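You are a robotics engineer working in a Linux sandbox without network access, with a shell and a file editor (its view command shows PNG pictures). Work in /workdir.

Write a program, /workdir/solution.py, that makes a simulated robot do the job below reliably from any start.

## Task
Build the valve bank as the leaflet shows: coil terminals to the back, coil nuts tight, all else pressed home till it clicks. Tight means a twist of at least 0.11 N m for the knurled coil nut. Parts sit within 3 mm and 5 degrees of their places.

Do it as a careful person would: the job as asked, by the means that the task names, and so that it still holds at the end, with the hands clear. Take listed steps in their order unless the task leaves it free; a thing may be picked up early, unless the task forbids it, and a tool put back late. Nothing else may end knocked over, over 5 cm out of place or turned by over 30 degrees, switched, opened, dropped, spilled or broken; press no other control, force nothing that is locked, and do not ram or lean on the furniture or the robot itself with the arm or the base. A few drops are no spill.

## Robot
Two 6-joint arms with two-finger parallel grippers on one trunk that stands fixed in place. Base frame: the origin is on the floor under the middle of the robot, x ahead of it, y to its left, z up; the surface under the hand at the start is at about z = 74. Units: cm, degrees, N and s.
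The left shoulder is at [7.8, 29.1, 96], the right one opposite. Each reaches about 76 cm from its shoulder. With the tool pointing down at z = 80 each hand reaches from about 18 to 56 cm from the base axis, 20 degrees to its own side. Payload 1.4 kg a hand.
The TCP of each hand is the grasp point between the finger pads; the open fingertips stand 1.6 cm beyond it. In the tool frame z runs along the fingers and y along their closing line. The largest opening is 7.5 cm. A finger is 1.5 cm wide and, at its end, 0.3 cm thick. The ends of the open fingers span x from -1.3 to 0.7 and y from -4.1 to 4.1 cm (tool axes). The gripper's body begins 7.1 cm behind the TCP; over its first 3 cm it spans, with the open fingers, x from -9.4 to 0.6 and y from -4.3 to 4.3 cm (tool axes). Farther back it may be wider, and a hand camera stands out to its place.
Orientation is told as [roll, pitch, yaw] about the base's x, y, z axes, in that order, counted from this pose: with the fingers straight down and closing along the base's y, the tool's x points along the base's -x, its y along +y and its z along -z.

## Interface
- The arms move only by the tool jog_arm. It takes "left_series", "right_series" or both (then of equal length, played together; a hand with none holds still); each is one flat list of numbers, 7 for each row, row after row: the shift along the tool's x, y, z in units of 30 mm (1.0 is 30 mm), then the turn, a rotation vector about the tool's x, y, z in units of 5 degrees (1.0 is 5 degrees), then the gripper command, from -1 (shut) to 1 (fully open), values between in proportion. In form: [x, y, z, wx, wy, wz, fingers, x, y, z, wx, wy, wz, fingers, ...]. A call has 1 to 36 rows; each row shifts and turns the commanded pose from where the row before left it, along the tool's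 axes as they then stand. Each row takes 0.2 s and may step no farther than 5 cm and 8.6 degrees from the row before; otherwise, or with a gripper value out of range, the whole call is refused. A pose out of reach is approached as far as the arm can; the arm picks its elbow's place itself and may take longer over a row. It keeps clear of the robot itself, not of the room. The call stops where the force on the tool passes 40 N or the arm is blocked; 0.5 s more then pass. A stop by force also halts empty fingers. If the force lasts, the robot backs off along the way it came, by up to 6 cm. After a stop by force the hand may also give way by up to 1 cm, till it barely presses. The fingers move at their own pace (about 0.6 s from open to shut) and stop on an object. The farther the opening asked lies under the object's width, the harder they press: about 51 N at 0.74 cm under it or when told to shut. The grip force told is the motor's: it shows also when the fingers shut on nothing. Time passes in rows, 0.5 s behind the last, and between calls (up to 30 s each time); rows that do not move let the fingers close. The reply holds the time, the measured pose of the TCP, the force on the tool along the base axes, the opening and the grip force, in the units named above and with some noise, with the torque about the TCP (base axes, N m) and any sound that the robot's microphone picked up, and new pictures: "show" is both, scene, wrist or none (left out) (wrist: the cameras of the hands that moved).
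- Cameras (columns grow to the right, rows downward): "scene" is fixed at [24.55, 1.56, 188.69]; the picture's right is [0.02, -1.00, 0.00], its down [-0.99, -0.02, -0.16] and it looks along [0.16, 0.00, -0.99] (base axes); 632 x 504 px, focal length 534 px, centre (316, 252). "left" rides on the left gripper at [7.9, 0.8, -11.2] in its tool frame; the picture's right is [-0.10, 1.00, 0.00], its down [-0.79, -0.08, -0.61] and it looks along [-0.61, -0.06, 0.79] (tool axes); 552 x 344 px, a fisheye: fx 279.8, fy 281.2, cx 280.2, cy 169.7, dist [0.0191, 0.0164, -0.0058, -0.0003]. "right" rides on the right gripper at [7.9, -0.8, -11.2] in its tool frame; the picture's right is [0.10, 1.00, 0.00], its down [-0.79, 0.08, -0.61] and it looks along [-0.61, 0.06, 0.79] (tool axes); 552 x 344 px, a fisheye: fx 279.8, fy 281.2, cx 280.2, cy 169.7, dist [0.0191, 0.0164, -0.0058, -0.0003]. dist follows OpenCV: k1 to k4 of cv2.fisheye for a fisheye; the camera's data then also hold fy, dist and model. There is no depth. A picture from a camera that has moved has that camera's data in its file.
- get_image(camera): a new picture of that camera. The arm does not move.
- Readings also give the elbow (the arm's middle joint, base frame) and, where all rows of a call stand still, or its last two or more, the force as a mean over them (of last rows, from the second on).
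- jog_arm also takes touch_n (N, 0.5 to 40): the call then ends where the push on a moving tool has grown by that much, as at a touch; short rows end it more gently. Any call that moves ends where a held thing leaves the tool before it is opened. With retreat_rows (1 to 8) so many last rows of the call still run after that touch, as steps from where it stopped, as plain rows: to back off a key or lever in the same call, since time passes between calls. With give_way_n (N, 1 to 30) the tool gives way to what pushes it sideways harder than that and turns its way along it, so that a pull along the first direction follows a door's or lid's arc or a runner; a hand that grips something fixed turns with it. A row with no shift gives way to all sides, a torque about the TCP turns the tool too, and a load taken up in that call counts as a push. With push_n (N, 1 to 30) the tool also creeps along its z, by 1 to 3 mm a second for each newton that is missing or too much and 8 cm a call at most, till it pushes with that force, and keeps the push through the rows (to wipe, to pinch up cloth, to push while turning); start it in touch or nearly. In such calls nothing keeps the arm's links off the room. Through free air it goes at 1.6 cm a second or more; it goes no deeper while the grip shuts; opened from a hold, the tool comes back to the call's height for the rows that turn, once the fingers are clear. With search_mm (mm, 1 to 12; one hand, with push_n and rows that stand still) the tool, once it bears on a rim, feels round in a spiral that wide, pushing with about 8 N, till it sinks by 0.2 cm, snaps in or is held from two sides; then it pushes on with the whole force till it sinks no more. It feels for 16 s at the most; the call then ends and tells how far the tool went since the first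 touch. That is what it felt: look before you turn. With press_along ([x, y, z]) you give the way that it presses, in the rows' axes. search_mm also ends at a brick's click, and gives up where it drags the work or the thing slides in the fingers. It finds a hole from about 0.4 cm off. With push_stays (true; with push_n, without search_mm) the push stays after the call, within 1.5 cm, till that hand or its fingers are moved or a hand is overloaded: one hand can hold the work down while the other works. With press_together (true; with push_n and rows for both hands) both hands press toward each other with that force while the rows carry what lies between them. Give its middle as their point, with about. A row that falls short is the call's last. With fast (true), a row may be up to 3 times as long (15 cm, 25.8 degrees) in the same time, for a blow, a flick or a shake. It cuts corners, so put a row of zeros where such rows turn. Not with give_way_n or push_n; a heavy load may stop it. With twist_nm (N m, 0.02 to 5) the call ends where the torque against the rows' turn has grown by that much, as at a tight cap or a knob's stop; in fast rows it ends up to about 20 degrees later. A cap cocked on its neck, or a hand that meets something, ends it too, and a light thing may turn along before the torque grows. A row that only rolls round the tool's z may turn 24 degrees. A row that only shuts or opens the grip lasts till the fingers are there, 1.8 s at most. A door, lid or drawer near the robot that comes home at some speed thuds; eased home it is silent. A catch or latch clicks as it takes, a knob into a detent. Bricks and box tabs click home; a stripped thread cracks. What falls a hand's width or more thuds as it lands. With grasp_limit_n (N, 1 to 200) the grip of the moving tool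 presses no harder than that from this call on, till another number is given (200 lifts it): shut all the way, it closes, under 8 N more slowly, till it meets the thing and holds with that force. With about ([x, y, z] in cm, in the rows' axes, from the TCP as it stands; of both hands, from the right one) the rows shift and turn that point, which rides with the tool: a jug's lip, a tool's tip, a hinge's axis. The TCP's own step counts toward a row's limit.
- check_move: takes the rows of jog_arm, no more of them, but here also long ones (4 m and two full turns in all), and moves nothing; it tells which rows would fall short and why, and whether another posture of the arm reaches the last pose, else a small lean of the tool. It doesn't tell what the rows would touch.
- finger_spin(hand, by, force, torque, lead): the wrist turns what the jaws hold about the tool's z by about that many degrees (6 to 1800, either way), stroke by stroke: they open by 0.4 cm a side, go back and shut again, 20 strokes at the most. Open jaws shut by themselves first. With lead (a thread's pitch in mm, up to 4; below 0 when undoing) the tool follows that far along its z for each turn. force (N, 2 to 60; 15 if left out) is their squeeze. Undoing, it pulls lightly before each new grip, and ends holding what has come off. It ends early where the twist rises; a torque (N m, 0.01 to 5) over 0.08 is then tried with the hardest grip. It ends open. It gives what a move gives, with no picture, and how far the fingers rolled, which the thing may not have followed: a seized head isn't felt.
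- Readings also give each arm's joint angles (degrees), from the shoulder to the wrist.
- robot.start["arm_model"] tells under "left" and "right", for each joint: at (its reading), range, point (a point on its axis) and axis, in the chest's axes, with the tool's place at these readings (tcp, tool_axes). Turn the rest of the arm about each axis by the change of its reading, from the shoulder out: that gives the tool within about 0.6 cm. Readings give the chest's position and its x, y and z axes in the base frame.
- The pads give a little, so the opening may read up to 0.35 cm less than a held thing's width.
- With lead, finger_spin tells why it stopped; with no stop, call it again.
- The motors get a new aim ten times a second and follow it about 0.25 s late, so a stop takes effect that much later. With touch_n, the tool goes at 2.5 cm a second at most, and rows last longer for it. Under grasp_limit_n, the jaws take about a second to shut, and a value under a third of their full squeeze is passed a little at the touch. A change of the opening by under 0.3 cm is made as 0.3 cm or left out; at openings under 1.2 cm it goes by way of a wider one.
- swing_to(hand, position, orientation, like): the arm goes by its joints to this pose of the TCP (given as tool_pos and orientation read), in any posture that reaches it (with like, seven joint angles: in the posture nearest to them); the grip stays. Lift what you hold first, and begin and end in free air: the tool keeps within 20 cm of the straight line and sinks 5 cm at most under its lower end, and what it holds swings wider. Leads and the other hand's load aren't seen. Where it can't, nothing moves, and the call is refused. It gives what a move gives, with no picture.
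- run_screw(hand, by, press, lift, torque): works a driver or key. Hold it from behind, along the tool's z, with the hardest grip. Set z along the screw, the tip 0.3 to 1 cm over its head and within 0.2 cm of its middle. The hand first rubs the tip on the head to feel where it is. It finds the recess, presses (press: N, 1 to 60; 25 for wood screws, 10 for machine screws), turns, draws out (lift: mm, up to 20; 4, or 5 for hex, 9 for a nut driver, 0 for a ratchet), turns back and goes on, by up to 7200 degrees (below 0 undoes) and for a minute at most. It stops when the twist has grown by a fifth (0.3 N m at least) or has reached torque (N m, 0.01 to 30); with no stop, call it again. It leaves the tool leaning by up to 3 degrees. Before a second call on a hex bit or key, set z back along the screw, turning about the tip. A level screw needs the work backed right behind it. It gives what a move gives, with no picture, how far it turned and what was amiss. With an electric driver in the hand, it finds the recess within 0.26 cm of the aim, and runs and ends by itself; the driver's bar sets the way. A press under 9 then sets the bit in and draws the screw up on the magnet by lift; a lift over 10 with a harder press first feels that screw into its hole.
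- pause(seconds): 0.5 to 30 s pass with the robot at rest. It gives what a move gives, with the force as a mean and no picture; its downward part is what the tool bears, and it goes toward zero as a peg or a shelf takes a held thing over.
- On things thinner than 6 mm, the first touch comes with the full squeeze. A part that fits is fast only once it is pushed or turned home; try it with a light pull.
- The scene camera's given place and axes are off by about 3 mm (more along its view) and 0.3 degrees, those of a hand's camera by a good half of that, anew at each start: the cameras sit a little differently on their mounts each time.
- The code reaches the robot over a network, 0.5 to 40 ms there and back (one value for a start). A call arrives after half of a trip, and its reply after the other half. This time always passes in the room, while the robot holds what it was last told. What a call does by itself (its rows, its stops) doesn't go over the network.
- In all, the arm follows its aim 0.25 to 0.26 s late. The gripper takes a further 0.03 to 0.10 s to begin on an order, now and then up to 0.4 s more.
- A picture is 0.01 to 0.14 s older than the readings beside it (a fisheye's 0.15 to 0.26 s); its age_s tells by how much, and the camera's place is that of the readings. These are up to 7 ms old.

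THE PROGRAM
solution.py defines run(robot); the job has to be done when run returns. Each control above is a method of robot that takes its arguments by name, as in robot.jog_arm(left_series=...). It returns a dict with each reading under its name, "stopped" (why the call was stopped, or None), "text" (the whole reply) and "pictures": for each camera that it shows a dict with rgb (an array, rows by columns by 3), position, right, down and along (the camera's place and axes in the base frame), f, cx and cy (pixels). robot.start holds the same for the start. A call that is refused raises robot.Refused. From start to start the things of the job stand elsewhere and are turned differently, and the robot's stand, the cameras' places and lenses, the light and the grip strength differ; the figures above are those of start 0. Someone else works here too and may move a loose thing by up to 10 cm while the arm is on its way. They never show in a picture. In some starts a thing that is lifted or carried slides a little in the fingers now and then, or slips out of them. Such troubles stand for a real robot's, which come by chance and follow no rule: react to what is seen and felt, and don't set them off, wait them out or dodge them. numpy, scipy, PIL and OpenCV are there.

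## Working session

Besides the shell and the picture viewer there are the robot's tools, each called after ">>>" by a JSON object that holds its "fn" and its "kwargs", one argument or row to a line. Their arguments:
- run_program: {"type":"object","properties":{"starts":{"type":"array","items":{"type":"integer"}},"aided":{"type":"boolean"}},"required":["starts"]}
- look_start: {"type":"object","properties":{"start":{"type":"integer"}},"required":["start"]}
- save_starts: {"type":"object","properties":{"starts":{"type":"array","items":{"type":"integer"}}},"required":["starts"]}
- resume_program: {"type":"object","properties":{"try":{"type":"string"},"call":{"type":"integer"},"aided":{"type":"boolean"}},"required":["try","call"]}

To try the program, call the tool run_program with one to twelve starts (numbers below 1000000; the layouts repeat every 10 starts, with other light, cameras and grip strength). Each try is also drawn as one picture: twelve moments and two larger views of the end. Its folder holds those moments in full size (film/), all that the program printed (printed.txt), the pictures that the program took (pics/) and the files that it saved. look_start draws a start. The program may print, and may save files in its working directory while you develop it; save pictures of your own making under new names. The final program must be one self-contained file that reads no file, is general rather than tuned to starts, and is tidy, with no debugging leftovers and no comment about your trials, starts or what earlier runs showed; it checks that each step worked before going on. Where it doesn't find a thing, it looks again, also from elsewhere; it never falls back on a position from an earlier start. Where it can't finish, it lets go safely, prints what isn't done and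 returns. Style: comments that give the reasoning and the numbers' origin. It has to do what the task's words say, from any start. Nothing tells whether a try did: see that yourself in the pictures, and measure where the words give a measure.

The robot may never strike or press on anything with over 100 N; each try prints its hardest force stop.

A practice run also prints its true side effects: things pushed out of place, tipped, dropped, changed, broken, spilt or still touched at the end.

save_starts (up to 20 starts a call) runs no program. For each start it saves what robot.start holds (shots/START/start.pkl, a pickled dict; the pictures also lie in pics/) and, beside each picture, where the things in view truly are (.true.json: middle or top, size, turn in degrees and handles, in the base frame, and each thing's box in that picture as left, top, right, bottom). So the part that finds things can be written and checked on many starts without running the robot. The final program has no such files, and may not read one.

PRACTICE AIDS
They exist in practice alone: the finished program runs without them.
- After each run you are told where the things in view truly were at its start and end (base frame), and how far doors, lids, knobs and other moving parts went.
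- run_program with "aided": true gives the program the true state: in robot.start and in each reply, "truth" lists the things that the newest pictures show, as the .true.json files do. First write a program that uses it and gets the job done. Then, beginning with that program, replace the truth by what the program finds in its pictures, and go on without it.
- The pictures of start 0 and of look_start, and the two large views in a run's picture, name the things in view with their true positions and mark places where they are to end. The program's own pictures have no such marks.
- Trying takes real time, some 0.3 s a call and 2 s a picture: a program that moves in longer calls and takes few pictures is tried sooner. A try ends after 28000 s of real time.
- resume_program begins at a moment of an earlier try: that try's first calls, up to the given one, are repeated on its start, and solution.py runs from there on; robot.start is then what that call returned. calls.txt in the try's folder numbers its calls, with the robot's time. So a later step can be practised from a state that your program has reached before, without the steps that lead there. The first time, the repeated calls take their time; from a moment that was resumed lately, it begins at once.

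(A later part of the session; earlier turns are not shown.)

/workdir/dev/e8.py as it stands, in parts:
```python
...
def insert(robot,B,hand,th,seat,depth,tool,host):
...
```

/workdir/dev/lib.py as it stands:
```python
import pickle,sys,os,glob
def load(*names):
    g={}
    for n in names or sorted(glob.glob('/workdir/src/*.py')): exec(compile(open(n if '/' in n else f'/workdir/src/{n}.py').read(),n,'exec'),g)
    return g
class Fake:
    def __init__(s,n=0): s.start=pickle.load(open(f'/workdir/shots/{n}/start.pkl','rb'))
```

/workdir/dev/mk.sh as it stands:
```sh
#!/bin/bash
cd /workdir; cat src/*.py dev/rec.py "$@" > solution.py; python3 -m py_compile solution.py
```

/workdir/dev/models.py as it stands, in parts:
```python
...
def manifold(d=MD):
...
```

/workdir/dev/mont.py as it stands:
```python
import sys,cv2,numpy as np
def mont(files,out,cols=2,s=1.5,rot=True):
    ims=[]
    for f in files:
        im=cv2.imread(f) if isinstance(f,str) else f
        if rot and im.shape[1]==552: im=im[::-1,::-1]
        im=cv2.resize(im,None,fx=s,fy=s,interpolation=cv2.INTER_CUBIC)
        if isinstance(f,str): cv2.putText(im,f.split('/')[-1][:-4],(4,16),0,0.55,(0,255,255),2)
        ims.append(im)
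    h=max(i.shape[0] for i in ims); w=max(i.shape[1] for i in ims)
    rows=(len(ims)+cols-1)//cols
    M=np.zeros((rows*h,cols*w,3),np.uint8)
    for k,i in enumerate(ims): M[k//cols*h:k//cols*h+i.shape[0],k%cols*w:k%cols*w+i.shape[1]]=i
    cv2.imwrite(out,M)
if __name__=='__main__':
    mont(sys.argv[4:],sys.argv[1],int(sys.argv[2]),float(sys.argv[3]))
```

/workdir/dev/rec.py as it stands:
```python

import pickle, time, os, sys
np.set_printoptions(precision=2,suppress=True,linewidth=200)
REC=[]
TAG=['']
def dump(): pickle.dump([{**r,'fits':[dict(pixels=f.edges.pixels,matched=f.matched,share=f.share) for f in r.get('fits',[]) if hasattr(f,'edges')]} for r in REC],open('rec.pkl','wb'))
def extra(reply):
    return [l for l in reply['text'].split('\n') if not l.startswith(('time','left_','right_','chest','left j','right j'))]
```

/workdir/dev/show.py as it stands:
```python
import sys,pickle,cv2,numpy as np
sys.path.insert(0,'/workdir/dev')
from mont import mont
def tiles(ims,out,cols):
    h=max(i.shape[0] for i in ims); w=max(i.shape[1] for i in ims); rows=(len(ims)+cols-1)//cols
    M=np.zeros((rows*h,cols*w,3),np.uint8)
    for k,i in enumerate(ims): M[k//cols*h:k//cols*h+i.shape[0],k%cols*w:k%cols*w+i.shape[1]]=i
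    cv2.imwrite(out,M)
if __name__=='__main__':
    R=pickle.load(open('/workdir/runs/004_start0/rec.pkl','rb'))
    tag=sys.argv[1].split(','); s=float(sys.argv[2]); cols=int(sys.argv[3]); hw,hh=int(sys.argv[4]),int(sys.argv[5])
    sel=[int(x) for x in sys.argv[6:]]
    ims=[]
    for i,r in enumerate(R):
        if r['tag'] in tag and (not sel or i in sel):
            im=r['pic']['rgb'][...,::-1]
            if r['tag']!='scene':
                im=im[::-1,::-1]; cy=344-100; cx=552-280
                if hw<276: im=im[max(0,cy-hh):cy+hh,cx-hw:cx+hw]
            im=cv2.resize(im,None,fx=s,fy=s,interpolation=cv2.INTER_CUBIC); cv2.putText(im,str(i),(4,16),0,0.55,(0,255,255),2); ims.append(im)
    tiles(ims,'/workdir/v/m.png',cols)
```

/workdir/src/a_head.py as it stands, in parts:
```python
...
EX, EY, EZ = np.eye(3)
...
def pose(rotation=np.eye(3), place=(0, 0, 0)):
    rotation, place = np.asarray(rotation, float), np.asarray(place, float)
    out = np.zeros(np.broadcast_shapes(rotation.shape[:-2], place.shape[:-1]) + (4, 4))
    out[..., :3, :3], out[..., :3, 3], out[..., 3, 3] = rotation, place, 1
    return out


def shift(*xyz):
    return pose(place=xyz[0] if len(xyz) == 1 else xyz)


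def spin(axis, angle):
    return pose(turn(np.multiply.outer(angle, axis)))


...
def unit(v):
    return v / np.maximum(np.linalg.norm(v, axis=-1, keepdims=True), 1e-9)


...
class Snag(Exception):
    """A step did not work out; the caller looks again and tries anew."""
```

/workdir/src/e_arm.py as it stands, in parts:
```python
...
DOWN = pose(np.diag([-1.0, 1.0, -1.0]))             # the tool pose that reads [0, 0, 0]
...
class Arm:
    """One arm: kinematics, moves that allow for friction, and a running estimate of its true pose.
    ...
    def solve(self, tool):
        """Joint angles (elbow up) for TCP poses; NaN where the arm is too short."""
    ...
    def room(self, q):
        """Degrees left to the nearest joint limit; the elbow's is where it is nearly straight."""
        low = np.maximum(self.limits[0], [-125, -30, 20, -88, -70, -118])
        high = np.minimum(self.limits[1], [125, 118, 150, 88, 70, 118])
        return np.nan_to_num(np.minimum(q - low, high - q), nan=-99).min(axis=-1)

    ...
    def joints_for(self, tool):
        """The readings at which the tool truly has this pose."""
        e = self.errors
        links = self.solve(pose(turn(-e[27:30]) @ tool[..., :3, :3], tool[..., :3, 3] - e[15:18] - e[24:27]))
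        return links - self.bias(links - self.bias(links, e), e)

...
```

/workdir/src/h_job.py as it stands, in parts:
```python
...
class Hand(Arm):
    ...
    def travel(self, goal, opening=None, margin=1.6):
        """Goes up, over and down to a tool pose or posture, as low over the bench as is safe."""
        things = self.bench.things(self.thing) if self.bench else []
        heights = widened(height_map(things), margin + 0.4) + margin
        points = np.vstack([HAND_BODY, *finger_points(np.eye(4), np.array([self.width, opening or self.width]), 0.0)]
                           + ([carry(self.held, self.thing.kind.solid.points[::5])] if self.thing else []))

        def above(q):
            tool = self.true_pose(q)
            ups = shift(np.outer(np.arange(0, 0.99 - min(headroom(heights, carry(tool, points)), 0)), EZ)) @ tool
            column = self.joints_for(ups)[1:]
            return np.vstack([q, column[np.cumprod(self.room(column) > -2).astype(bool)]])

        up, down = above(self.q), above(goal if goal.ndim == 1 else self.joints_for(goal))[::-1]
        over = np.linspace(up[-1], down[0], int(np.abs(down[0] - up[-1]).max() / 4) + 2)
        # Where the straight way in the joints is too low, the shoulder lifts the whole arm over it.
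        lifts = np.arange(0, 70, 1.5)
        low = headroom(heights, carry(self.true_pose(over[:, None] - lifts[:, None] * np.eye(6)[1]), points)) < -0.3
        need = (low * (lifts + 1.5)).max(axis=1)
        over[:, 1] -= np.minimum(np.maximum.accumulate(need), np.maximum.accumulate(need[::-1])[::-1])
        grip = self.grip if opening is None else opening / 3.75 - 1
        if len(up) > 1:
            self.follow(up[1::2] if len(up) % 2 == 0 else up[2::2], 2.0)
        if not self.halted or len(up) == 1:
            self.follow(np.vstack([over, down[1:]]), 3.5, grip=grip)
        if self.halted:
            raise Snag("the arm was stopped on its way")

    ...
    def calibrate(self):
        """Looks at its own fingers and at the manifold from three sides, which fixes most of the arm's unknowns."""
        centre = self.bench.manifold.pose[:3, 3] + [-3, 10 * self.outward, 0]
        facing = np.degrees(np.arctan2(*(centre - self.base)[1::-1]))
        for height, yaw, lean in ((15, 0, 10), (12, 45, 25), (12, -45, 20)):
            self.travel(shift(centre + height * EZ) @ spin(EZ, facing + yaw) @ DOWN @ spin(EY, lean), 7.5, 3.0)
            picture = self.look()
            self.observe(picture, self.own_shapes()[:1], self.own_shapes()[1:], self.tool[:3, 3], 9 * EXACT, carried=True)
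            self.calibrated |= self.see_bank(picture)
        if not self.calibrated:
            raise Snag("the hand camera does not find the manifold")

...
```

View /workdir/start0/pics/000_scene.png

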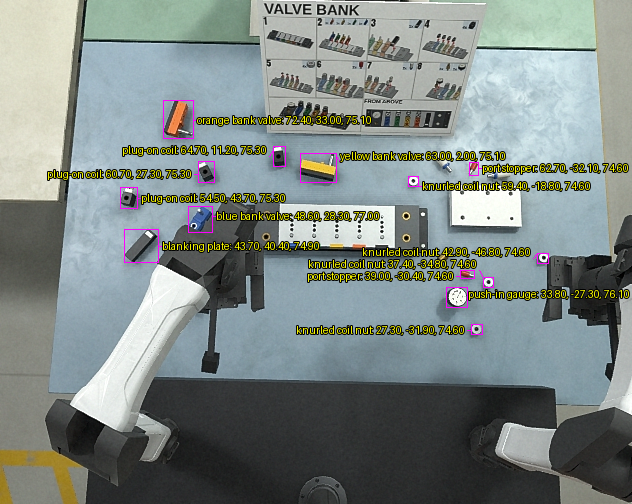

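```bash
cd /workdir; python3 - <<'E'
import re
s=open('src/h_job.py').read()
s=s.replace("""        centre = self.bench.manifold.pose[:3, 3] + [-3, 10 * self.outward, 0]
        facing = np.degrees(np.arctan2(*(centre - self.base)[1::-1]))
        for height, yaw, lean in ((15, 0, 10), (12, 45, 25), (12, -45, 20)):
            self.travel(shift(centre + height * EZ) @ spin(EZ, facing + yaw) @ DOWN @ spin(EY, lean), 7.5, 3.0)
""","""        centre = self.bench.manifold.pose[:3, 3] + [0, 8 * self.outward, 0]
        facing = np.degrees(np.arctan2(*(centre - self.base)[1::-1]))
        for height, yaw, lean in ((14, 0, 10), (12, 45, 25), (12, -45, 20)):
            view = shift(centre + height * EZ) @ spin(EZ, facing + yaw) @ shift(-8, 0, 0) @ DOWN @ spin(EY, lean)
            while self.room(self.solve(view)) < 8:
                view = shift(unit(self.base - centre) * [1, 1, 0]) @ view
            self.travel(view, 7.5, 3.0)
""")
s=s.replace("""        up, down = above(self.q), above(goal if goal.ndim == 1 else self.joints_for(goal))[::-1]
""","""        goal = goal if goal.ndim == 1 else self.joints_for(goal)
        if self.room(goal) < -5:
            raise Snag("out of reach")
        up, down = above(self.q), above(goal)[::-1]
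""")
open('src/h_job.py','w').write(s)
E
python3 - <<'E'
import sys; sys.path.insert(0,'/workdir/dev')
from lib import *
g=load(); globals().update(g)
a=Arm(Fake(0),'left')
print((DOWN@spin(EY,20))[:3,:3].round(2))
E
dev/mk.sh dev/e8.py
```

```text
[[-0.94  0.   -0.34]
 [ 0.    1.    0.  ]
 [ 0.34  0.   -0.94]]
```

```bash
cd /workdir; sed -i 's/@ DOWN @ spin(EY, lean)/@ DOWN @ spin(EY, -lean)/' src/h_job.py; dev/mk.sh dev/e8.py
```

```text
(no output)
```

>>> {"fn": "run_program", "kwargs": {
  "starts": [0],
  "aided": true
}}

```text
start 0: the program ran to its end; ended at 145 s after 105 calls; force stops 0; side effects: none; picture: runs/009_start0/film.png
truly, at the start (base frame, cm): plug-on coil middle [54.5, 43.7, 75.3], turned -101.0 degrees; plug-on coil middle [45.0, 22.2, 75.3], turned -78.0 degrees; plug-on coil middle [60.7, 27.3, 75.3], turned -62.0 degrees; plug-on coil middle [64.7, 11.2, 75.3], turned -83.0 degrees; blue bank valve middle [48.6, 28.3, 77.0], turned -121.0 degrees; green bank valve middle [33.7, 29.9, 75.1], turned -97.0 degrees; yellow bank valve middle [63.0, 2.0, 75.1], turned 174.0 degrees; orange bank valve middle [72.4, 33.0, 75.1], turned 80.0 degrees; knurled coil nut middle [37.4, -34.8, 74.6], turned -1.0 degrees; knurled coil nut middle [27.3, -31.9, 74.6], turned -37.0 degrees; knurled coil nut middle [59.4, -18.8, 74.6], turned 147.0 degrees; knurled coil nut middle [42.9, -46.8, 74.6], turned -130.0 degrees; blanking plate middle [43.7, 40.4, 74.9], turned 51.0 degrees; port stopper middle [39.0, -30.4, 74.6], turned -105.0 degrees; port stopper middle [62.7, -32.1, 74.6], turned 152.0 degrees; push-in gauge middle [33.8, -27.3, 76.1], turned 105.0 degrees
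truly, at the end (base frame, cm): plug-on coil middle [54.5, 43.7, 75.3], turned -101.0 degrees; plug-on coil middle [43.3, 22.1, 75.1], turned -179.0 degrees; plug-on coil middle [60.7, 27.3, 75.3], turned -62.0 degrees; plug-on coil middle [64.7, 11.2, 75.3], turned -83.0 degrees; blue bank valve middle [48.5, 7.6, 80.6], turned -89.0 degrees; green bank valve middle [33.7, 29.9, 75.1], turned -97.0 degrees; yellow bank valve middle [63.0, 2.0, 75.1], turned 174.0 degrees; orange bank valve middle [72.4, 33.0, 75.1], turned 80.0 degrees; knurled coil nut middle [37.4, -34.8, 74.6], turned -1.0 degrees; knurled coil nut middle [27.3, -31.9, 74.6], turned -37.0 degrees; knurled coil nut middle [59.4, -18.8, 74.6], turned 147.0 degrees; knurled coil nut middle [42.9, -46.8, 74.6], turned -130.0 degrees; blanking plate middle [43.7, 40.4, 74.9], turned 51.0 degrees; port stopper middle [39.0, -30.4, 74.6], turned -105.0 degrees; port stopper middle [62.7, -32.1, 74.6], turned 152.0 degrees; push-in gauge middle [33.8, -27.3, 76.1], turned 105.0 degrees
.03  0.    0.02  0.05  0.3 ]
      held 0.26 224 [ 0.01 -0.    0.26 -0.09  0.62  0.05]
      settle [ 0.44 -1.42 -0.15 -1.95 -1.31 -0.87] 1823.8 [-1.58  0.67 -1.37 -3.15 -2.68 -0.9 ]
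   !! ['stops so far: 1']
      settle [ 0.46 -1.4  -0.14 -1.95 -1.31 -0.84] 1777.2 [-1.47  0.89 -1.43 -3.44 -2.75 -0.9 ]
   !! ['stops so far: 1']
      settle [ 0.44 -1.38 -0.16 -1.94 -1.25 -0.82] 1744.7 [-1.44  1.03 -1.42 -3.47 -2.77 -0.9 ]
   !! ['stops so far: 1']
      settle [ 0.43 -1.34 -0.16 -1.94 -1.22 -0.8 ] 1650.6 [-1.4   1.12 -1.32 -3.49 -2.78 -0.89]
   !! ['stops so far: 1']
      settle [ 0.46 -1.34 -0.14 -1.95 -1.27 -0.79] 1647.5 [-1.37  1.29 -1.4  -3.39 -2.76 -0.88]
   !! ['stops so far: 1']
      settle [ 0.46 -1.33 -0.13 -1.93 -1.25 -0.79] 1627.5 [-1.37  1.41 -1.43 -3.4  -2.75 -0.88]
   !! ['stops so far: 1']
      settle [ 0.44 -1.32 -0.15 -1.93 -1.21 -0.78] 1599.5 [-1.36  1.4  -1.37 -3.43 -2.77 -0.88]
   before entry 3.595493023940577 3.2
   !! ['stops so far: 1']
   after j2 3.569912471104999 [ 0.39 -1.3  -3.57 -1.92 -1.35 -0.73]
   !! ['stops so far: 1']
      sink 0.25 -0.02 [-7.4, 8.3, 6.0] [-1.37  1.94 -0.39 -4.31 -2.68 -0.93]
   !! ['stops so far: 1']
      sink 0.5 -0.02 [-6.6, 6.3, 6.4] [-1.37  1.95  0.14 -4.85 -2.68 -0.93]
   !! ['stops so far: 1']
      sink 0.75 -0.03 [0.3, 3.6, 8.2] [-1.36  1.87  0.84 -5.45 -2.68 -0.93]
   sunk 3.6037864277187452 [ 0.31 -1.24 -3.6  -1.87 -1.27 -0.72]
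   !! ['stops so far: 1']
    look 16 insert coil 132.7
   !! ['stops so far: 1']
   push 5 3.56 [-6.5, 3.9, 8.3] [-0.19  2.09  2.7  -1.63 -0.17 -0.17] 2.11
   !! ['stops so far: 1']
   push 10 3.42 [-6.0, 5.2, 14.4] [-0.02  4.4   2.24 -1.67 -0.02 -0.15] 2.11
   !! ['stops so far: 1']
   push 15 3.29 [-5.7, 3.9, 19.3] [-0.06  6.05  3.22 -2.06  0.   -0.24] 2.11
   !! ['stops so far: 1']
   push 20 3.06 [-1.6, 1.6, 26.0] [-0.02  7.76  3.84 -2.36  0.04 -0.3 ] 2.11
   !! ['stops so far: 2', 'stopped in row 2 (left hand): the arm was blocked (hand on something outside); the commanded pose is now the measured one']
   push 25 3.5 [-1.2, 0.1, 5.4] [0. 0. 0. 0. 0. 0.] 2.11
   !! ['stops so far: 2']
    look 17 insert coil 138.7
   !! ['stops so far: 2']
   !! ['stops so far: 2']
   !! ['stops so far: 2']
   !! ['stops so far: 2']
   !! ['stops so far: 2']
    look 18 after 145.0
      obs 1 20.7 reach 9 share 0.84 704 [ 0.2  -0.27 -0.04  0.04 -0.15 -0.1 ]
      obs 1 2.6 reach 5 share 0.23 132 [-0.    0.05 -0.   -0.03 -0.   -0.26]
   seated [0. 0. 0. 0. 0. 0.]
   truth []
```

```bash
cd /workdir; cat runs/009_start0/printed.txt | cut -c1-170 | head -150
```

```text
===== blue valve
    look 0  26.2
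      obs 1 8.0 reach 14 share 0.61 308 [-0.04  0.15  0.06 -0.07  0.04  0.1 ]
      obs 1 20.7 reach 44 share 0.84 832 [ 0.31 -0.48  0.15  0.12 -1.59 -3.05]
    look 1  31.3
      obs 1 8.0 reach 5 share 0.56 304 [-0.01  0.    0.   -0.05 -0.    0.03]
      obs 1 20.7 reach 10 share 0.9 1019 [ 0.   -0.12  0.08 -0.15  0.18 -0.28]
    look 2  38.7
      obs 1 8.0 reach 5 share 0.51 303 [ 0.    0.   -0.01 -0.01  0.    0.02]
      obs 1 20.7 reach 11 share 0.84 850 [ 0.19  0.32 -0.    0.2  -0.34  0.21]
    look 3 pick blue valve 42.4
      find blue valve 2.4 [-0.41  0.41 -0.  ] 0
      obs 1 5.0 reach 23 share 0.84 230 [-0.13  0.3  -0.3   0.02 -0.01 -1.9 ]
   seen True
      settle [ 0.18  0.26 -0.06  0.32 -0.21  0.7 ] 4.6 [ 0.36  1.5   0.53 -1.06 -0.64  0.73]
      settle [-0.09  0.07  0.01  0.21  0.43  0.75] 0.7 [ 0.44  1.43  0.46 -0.68 -0.73  0.53]
    look 4 pick blue valve 46.0
      obs 1 5.0 reach 24 share 0.86 256 [ 0.03 -0.09 -0.12 -0.02 -0.01  0.46]
      settle [ 0.13 -0.08 -0.13  0.32 -0.42  0.02] 3.0 [ 0.13  1.44  0.82 -1.29 -0.3  -0.89]
      settle [ 0.05 -0.02 -0.05  0.5  -0.19 -0.5 ] 0.5 [ 0.12  1.39  0.71 -0.86 -0.94 -0.53]
      sink 0.25 0.23 [-0.6, -0.2, 3.1] [ 0.11  1.37  0.81 -1.03 -0.85 -0.54]
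      sink 0.5 0.57 [0.2, 0.3, 1.9] [ 0.12  1.19  0.91 -1.06 -0.83 -0.54]
      sink 0.75 0.71 [0.9, 0.1, 2.6] [ 0.12  1.29  1.02 -1.14 -0.85 -0.54]
      sink 1.0 0.71 [-0.1, -0.3, 5.5] [ 0.12  1.62  1.03 -1.45 -0.85 -0.54]
      sink 1.25 0.72 [-1.2, 0.0, 5.5] [ 0.15  1.92  1.12 -1.84 -0.84 -0.52]
      sink 1.5 0.73 [-2.6, -0.5, 7.7] [ 0.13  2.21  1.21 -2.23 -0.85 -0.53]
      touch True -0.07
    grasp blue valve width 2.18 2.2 51.2 [-0.07 -0.01  0.13  0.55 -0.03 -0.48]
    look 5 pick blue valve 55.9
      held 0.8 607 [ 0.05 -0.05  0.02  0.17  0.15 -0.11]
    look 6 insert blue valve 61.6
      obs 1 20.7 reach 12 share 0.84 1278 [-0.05 -0.1   0.07  0.14 -0.08 -0.36]
      held 0.79 614 [ 0.01 -0.   -0.15 -0.11  2.07  0.04]
      settle [ 0.24 -0.35  0.27 -0.4  -1.03 -0.68] 94.5 [-0.4  -2.2   0.76 -1.58  0.81  1.08]
      settle [ 0.03  0.08  0.28  0.22 -0.34  0.26] 18.5 [-0.25 -2.26  0.59 -0.69 -1.    1.01]
      settle [ 0.05 -0.05  0.26 -0.08 -0.14  0.98] 5.0 [-0.24 -2.3   0.17  1.26  0.64  0.48]
      settle [ 0.2  -0.1   0.16 -0.09 -0.43  0.16] 21.2 [-0.26 -2.47  0.17  0.92  0.78 -0.64]
      settle [ 0.28 -0.19  0.16 -0.23 -0.66 -0.08] 62.6 [-0.29 -2.61  0.19 -1.08  0.74 -0.51]
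      settle [ 0.22 -0.19  0.18 -0.36 -0.43 -0.41] 40.8 [-0.25 -2.63  0.18 -1.45  0.48 -0.64]
      settle [ 0.13 -0.09  0.13 -0.03 -0.26 -0.52] 10.6 [-0.27 -2.69  0.14 -1.35 -0.85  0.86]
    look 7 insert blue valve 69.4
      obs 1 20.7 reach 9 share 0.83 1338 [ 0.01  0.06  0.08 -0.04 -0.01  0.44]
      held 0.81 606 [ 0.   -0.   -0.   -0.09 -0.2  -0.01]
      settle [ 0.09  0.    0.14  0.08 -0.01  0.  ] 3.2 [-0.27 -2.67  0.16 -1.31 -0.82  0.81]
      settle [0.02 0.06 0.14 0.08 0.19 0.36] 7.2 [-0.24 -2.69  0.16 -1.04 -0.85  1.02]
      settle [-0.17  0.15 -0.3   0.38  0.85  0.62] 18.2 [-0.23 -2.13 -0.01  1.1   0.81 -0.68]
      settle [ 0.37 -0.2   0.32 -0.52 -0.47  0.36] 79.0 [-0.23  0.92 -0.13  0.63  0.85 -0.92]
      settle [ 0.25 -0.23  0.29 -0.48 -0.35 -0.11] 50.0 [-0.29 -2.43  0.05 -1.44  0.78 -0.64]
      settle [ 0.11 -0.07  0.23 -0.28  0.08 -0.03] 4.8 [-0.22 -2.65  0.04 -1.23 -0.95 -0.63]
      settle [ 0.14 -0.01  0.22 -0.08 -0.02  0.  ] 7.3 [-0.23 -2.83  0.05 -1.23 -0.74 -0.64]
   before entry 0.831184107373744 0.8
   after j2 0.8318397905083543 [ 0.03  0.05 -0.83  0.01  0.1  -0.01]
      sink 0.25 0.01 [-0.7, 0.4, 0.8] [-0.17  1.4   0.18 -1.25 -0.73 -0.51]
      sink 0.5 0.03 [0.4, -0.4, 1.2] [-0.17  1.56  0.37 -1.16 -0.72 -0.54]
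      sink 0.75 0.12 [-0.2, -0.5, 2.4] [-0.16  1.73  0.44 -1.48 -0.7  -0.53]
   sunk 0.7222393852448477 [-0.15  0.28 -0.72  0.33  0.57 -0.03]
    look 8 insert blue valve 79.6
   push 5 0.6 [2.6, -0.5, 6.9] [-0.08  2.63  1.36  1.32 -0.12 -0.01] 2.18
   push 10 0.25 [4.5, -2.0, 12.0] [-0.08  4.24  1.83  2.8  -0.26 -0.08] 2.18
   push 15 0.05 [2.4, -0.5, 16.6] [ 0.05  5.89  3.17  2.94 -1.09  0.04] 2.18
   !! ['heard: snap']
   push 20 -0.44 [1.9, -0.7, 19.2] [-0.07  7.42  3.59  3.98 -1.12 -0.01] 2.18
   push 25 -0.81 [0.2, -0.1, 26.1] [ 0.01  8.9   5.06  3.79 -1.22  0.01] 2.18
   !! ['stops so far: 1', 'stopped in row 2 (left hand): the arm was blocked; the commanded pose is now the measured one']
   push 30 -0.21 [-1.2, 0.8, 6.6] [0. 0. 0. 0. 0. 0.] 2.18
   !! ['stops so far: 1']
    look 9 insert blue valve 86.5
   !! ['stops so far: 1']
   !! ['stops so far: 1']
   !! ['stops so far: 1']
   !! ['stops so far: 1']
   !! ['stops so far: 1']
    look 10 after 92.7
      obs 1 20.7 reach 9 share 0.84 1254 [ 0.02 -0.01 -0.07 -0.05 -0.13 -0.14]
      obs 1 5.0 reach 5 share 0.87 249 [ 0.08 -0.01  0.   -0.03  0.04  0.52]
   seated [ 0.07 -0.01  0.   -0.02  0.01  0.52]
   truth [('blue bank valve', [48.5, 7.6, 80.6], -89.0, 0)]
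===== coil
   !! ['stops so far: 1']
   !! ['stops so far: 1']
   !! ['stops so far: 1']
    look 11 pick coil 97.7
      obs 1 20.7 reach 10 share 0.76 573 [-0.18  0.08 -0.09  0.18  0.16 -0.05]
      find coil 3.97 [-0.26  0.   -0.  ] 0
      obs 1 2.6 reach 17 share 0.77 157 [-0.11  0.01  0.    0.   -0.   -3.41]
   seen True
   !! ['stops so far: 1']
      settle [ 0.84 -0.21  0.65 -0.52 -2.16 -0.22] 52.5 [ 0.13  0.    0.38 -2.07 -0.74  0.71]
   !! ['stops so far: 1']
      settle [ 0.13 -0.1   0.16 -0.29 -1.26  0.23] 2.5 [ 0.09  0.07 -1.82  1.04 -0.93  0.32]
   !! ['stops so far: 1']
      settle [ 0.06 -0.1  -0.   -0.39 -1.36  0.23] 0.8 [ 0.1   0.07 -1.7   0.79 -1.22  0.33]
   !! ['stops so far: 1']
    look 12 pick coil 101.9
      obs 1 2.6 reach 19 share 0.72 174 [ 0.01 -0.    0.03  0.    0.    0.4 ]
   !! ['stops so far: 1']
      settle [ 0.77 -0.21  0.43 -0.06 -1.74  0.19] 73.0 [-0.06  0.23  0.07 -1.73 -0.77 -0.  ]
   !! ['stops so far: 1']
      settle [ 0.27 -0.1   0.41  0.32 -0.57  0.28] 16.0 [-0.09 -3.07  0.03 -1.22 -0.63 -1.14]
   !! ['stops so far: 1']
      settle [ 0.06 -0.05  0.23  0.45 -0.03 -0.1 ] 3.0 [-0.1  -2.97  0.05 -1.04 -0.67 -1.15]
   !! ['stops so far: 1']
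   !! ['stops so far: 1']
    grasp coil width 2.15 2.14 51.1 [-0.17 -0.04  0.28  0.04 -0.3   0.24]
   !! ['stops so far: 1']
    look 13 pick coil 108.4
      held 0.56 245 [-0.07 -0.02  0.07 -0.05  0.26  0.08]
   !! ['stops so far: 1']
   !! ['stops so far: 1']
   !! ['stops so far: 1']
    look 14 insert coil 114.7
      obs 1 20.7 reach 11 share 0.81 686 [ 0.08  0.26 -0.11  0.28  0.08  0.09]
      obs 1 5.0 reach 5 share 0.61 144 [ 0.04 -0.    0.    0.01  0.06  0.42]
      held 0.32 237 [ 0.02 -0.03  0.6  -0.08 -0.67  0.12]
   !! ['stops so far: 1']
      settle [ 0.44 -1.33 -0.06 -1.94 -1.34 -0.72] 1591.3 [-0.76  0.82 -1.73 -2.75 -2.16 -0.92]
   !! ['stops so far: 1']
      settle [ 0.36 -1.42 -0.05 -1.92 -1.33 -0.89] 1753.0 [-1.19  0.76 -1.63 -3.33 -2.53 -0.9 ]
   !! ['stops so far: 1']
      settle [ 0.32 -1.46 -0.07 -1.88 -1.33 -0.98] 1829.5 [-1.46  0.72 -1.51 -3.32 -2.65 -0.89]
   !! ['stops so far: 1']
      settle [ 0.3  -1.47 -0.08 -1.87 -1.31 -0.95] 1829.3 [-1.56  0.69 -1.44 -3.26 -2.67 -0.92]
   !! ['stops so far: 1']
      settle [ 0.3  -1.47 -0.08 -1.87 -1.31 -0.96] 1837.2 [-1.6   0.69 -1.44 -3.2  -2.69 -0.92]
   !! ['stops so far: 1']
      settle [ 0.29 -1.45 -0.07 -1.86 -1.3  -0.95] 1784.2 [-1.6   0.64 -1.34 -3.24 -2.69 -0.91]
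   !! ['stops so far: 1']
      settle [ 0.3  -1.44 -0.09 -1.86 -1.3  -0.95] 1768.6 [-1.59  0.67 -1.37 -3.16 -2.69 -0.91]
   !! ['stops so far: 1']
    look 15 insert coil 122.7
      obs 1 20.7 reach 5 share 0.77 764 [ 0.09  0.03 -0.01 -0.1  -0.05  0.2 ]
      obs 1 5.0 reach 5 share 0.75 180 [ 0.09 -0.03  0.    0.02  0.05  0.3 ]
      held 0.26 224 [ 0.01 -0.    0.26 -0.09  0.62  0.05]
      settle [ 0.44 -1.42 -0.15 -1.95 -1.31 -0.87] 1823.8 [-1.58  0.67 -1.37 -3.15 -2.68 -0.9 ]
   !! ['stops so far: 1']
      settle [ 0.46 -1.4  -0.14 -1.95 -1.31 -0.84] 1777.2 [-1.47  0.89 -1.43 -3.44 -2.75 -0.9 ]
   !! ['stops so far: 1']
      settle [ 0.44 -1.38 -0.16 -1.94 -1.25 -0.82] 1744.7 [-1.44  1.03 -1.42 -3.47 -2.77 -0.9 ]
   !! ['stops so far: 1']
      settle [ 0.43 -1.34 -0.16 -1.94 -1.22 -0.8 ] 1650.6 [-1.4   1.12 -1.32 -3.49 -2.78 -0.89]
   !! ['stops so far: 1']
      settle [ 0.46 -1.34 -0.14 -1.95 -1.27 -0.79] 1647.5 [-1.37  1.29 -1.4  -3.39 -2.76 -0.88]
   !! ['stops so far: 1']
      settle [ 0.46 -1.33 -0.13 -1.93 -1.25 -0.79] 1627.5 [-1.37  1.41 -1.43 -3.4  -2.75 -0.88]
   !! ['stops so far: 1']
      settle [ 0.44 -1.32 -0.15 -1.93 -1.21 -0.78] 1599.5 [-1.36  1.4  -1.37 -3.43 -2.77 -0.88]
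   before entry 3.595493023940577 3.2
   !! ['stops so far: 1']
   after j2 3.569912471104999 [ 0.39 -1.3  -3.57 -1.92 -1.35 -0.73]
   !! ['stops so far: 1']
```

View /workdir/runs/009_start0/film.png

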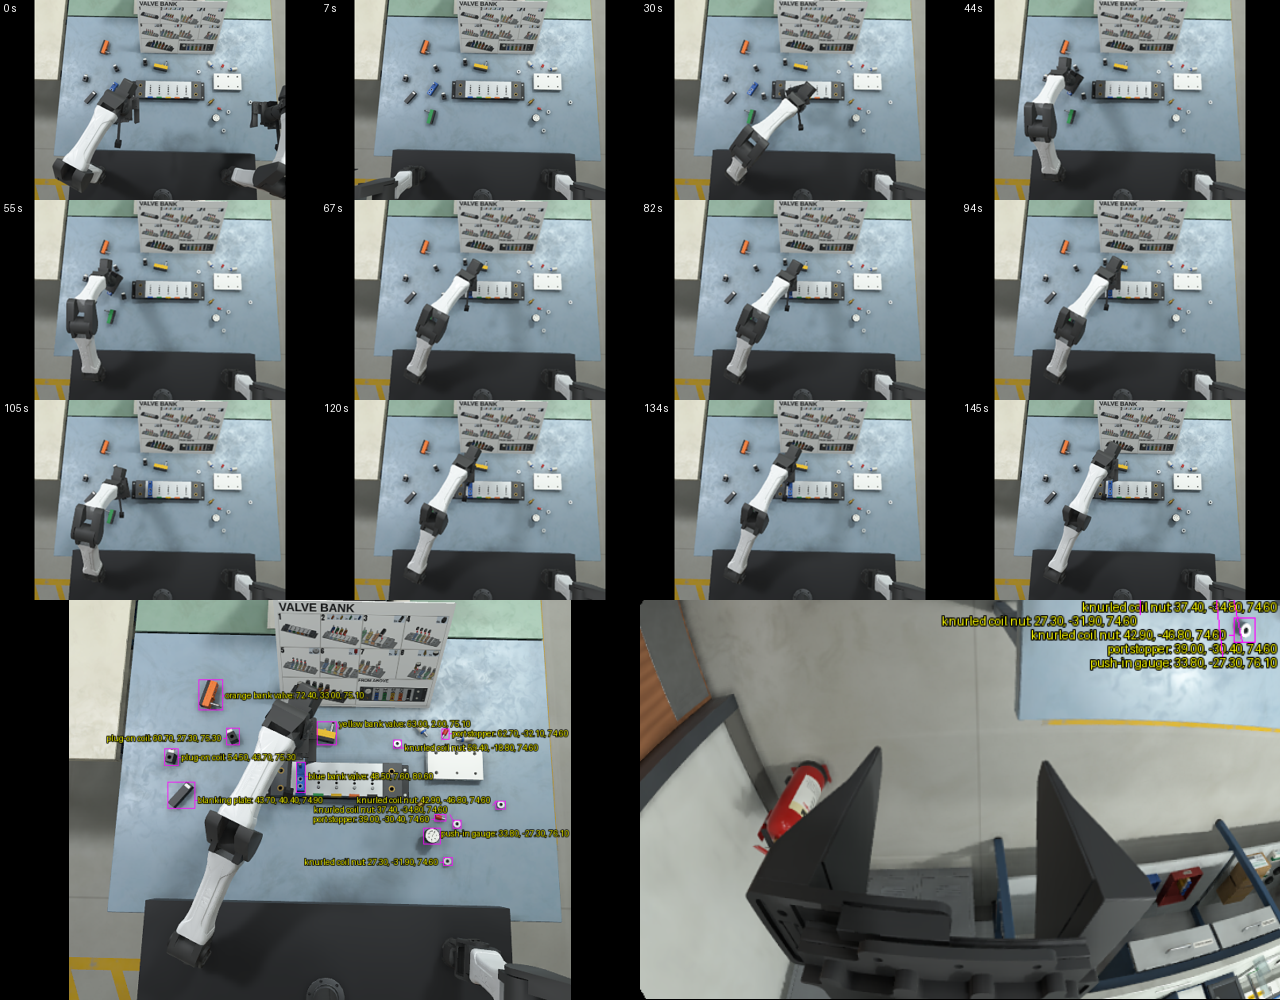

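```bash
cd /workdir; cat > dev/rv.py <<'E'
# view rec.pkl pictures: rv.py RUN scale cols [full] idx...
import sys,pickle,cv2,numpy as np,glob
sys.path.insert(0,'/workdir/dev')
from show import tiles
run=glob.glob('/workdir/runs/'+sys.argv[1]+'*')[0]
R=pickle.load(open(run+'/rec.pkl','rb')); s=float(sys.argv[2]); cols=int(sys.argv[3]); a=sys.argv[4:]
full='full' in a; plain='plain' in a; ims=[]
for x in a:
    if x in('full','plain'): continue
    rr=x.split(':')
    for i in (range(int(rr[0]),int(rr[1])+1) if len(rr)>1 else [int(x)]):
        r=R[i]; rgb=r['pic']['rgb'] if not isinstance(r['pic']['rgb'],bytes) else cv2.imdecode(np.frombuffer(r['pic']['rgb'],np.uint8),1)
        im=cv2.resize(np.ascontiguousarray(rgb[...,::-1]),None,fx=s,fy=s,interpolation=cv2.INTER_CUBIC)
        for f in [] if plain else r['fits']:
            for p,g in zip(f['pixels'],f['matched']):
                u,v=np.rint((p+.5)*s-.5).astype(int); im[v:v+1+(s>2),u:u+1+(s>2)]=(0,255,0) if g>0.3 else (255,0,255)
        if r['side']!='scene':
            if not full: im=im[int(40*s):int(260*s),int(150*s):int(410*s)]
            im=np.ascontiguousarray(im[::-1,::-1])
        cv2.putText(im,f"{i} {r['tag']} {r['t']}",(4,14),0,0.45,(0,255,255),1); ims.append(im)
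tiles(ims,'/workdir/v/m.png',cols)
E
python3 dev/rv.py 009 1.7 3 11:17 7 8; grep -n "heard" runs/009_start0/printed.txt; sed -n 55,80p runs/009_start0/calls.txt | cut -c1-200
```

```text
61:   !! ['heard: snap']
55 87.3 s jog_arm
56 88.8 s jog_arm
57 90.2 s jog_arm
58 91.7 s jog_arm
59 92.7 s jog_arm
60 94.0 s jog_arm
61 96.8 s jog_arm
62 97.7 s jog_arm
63 99.0 s jog_arm
64 100.0 s jog_arm
65 100.9 s jog_arm
66 101.9 s jog_arm
67 103.1 s jog_arm
68 104.0 s jog_arm
69 105.0 s jog_arm
70 105.7 s jog_arm
71 107.4 s jog_arm
72 108.4 s jog_arm
73 109.4 s jog_arm
74 113.8 s jog_arm
75 114.7 s jog_arm
76 116.1 s jog_arm
77 117.0 s jog_arm
78 118.0 s jog_arm
79 118.9 s jog_arm
80 119.9 s jog_arm
```

View /workdir/v/m.png

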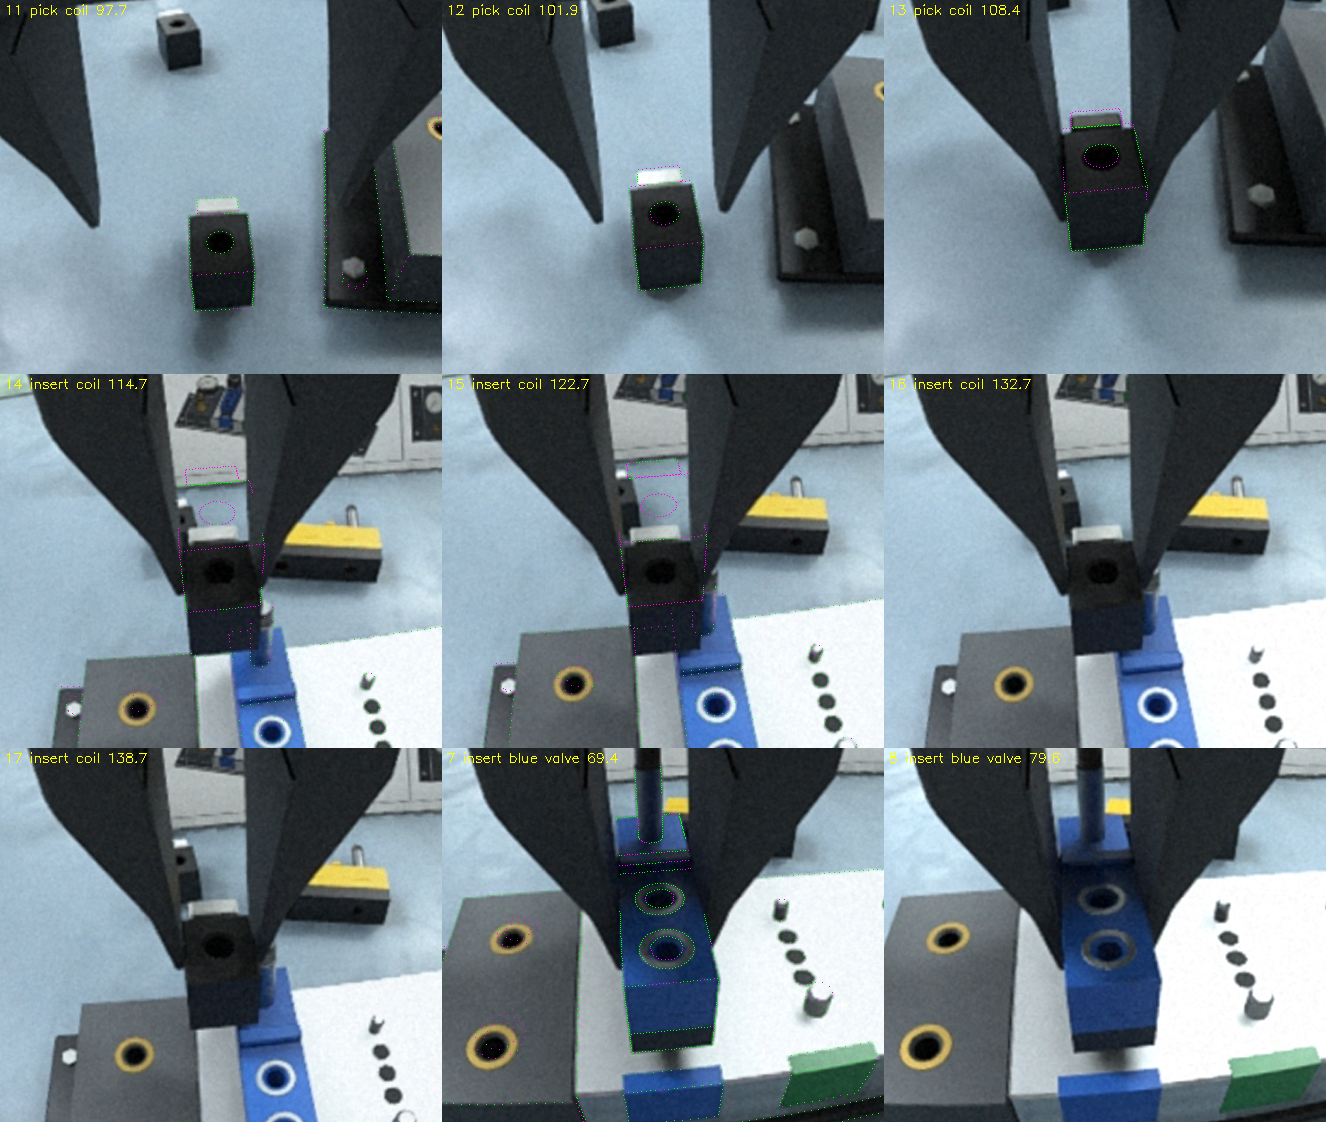

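```bash
cd /workdir; ls runs/009_start0 runs/009_start0/pics | head -50; du -sh runs; df -h /workdir | tail -1; python3 dev/rv.py 009 1.2 2 full 17 18 9 10; stat -c '%y %n' runs/009_start0/pics/00[01]* runs/009_start0/calls.txt solution.py | head
```

```text
runs/009_start0:
calls.txt
film
film.png
pics
printed.txt
rec.pkl
solution.py

runs/009_start0/pics:
000_left.json
000_left.png
000_right.json
000_right.png
000_scene.json
000_scene.png
004_scene.json
004_scene.png
007_left.json
007_left.png
010_left.json
010_left.png
013_left.json
013_left.png
015_left.json
015_left.png
019_left.json
019_left.png
032_left.json
032_left.png
036_left.json
036_left.png
045_left.json
045_left.png
058_left.json
058_left.png
066_left.json
066_left.png
072_left.json
072_left.png
076_left.json
076_left.png
081_left.json
081_left.png
088_left.json
088_left.png
092_left.json
092_left.png
101_left.json
101_left.png
311M	runs
/dev/vda        252G  1.9G   80G   3% /
1970-01-01 00:00:00.000000000 +0000 runs/009_start0/pics/000_left.json
1970-01-01 00:00:00.000000000 +0000 runs/009_start0/pics/000_left.png
1970-01-01 00:00:00.000000000 +0000 runs/009_start0/pics/000_right.json
1970-01-01 00:00:00.000000000 +0000 runs/009_start0/pics/000_right.png
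1970-01-01 00:00:00.000000000 +0000 runs/009_start0/pics/000_scene.json
1970-01-01 00:00:00.000000000 +0000 runs/009_start0/pics/000_scene.png
1970-01-01 00:00:00.000000000 +0000 runs/009_start0/calls.txt
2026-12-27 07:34:40.408980532 +0000 solution.py
```

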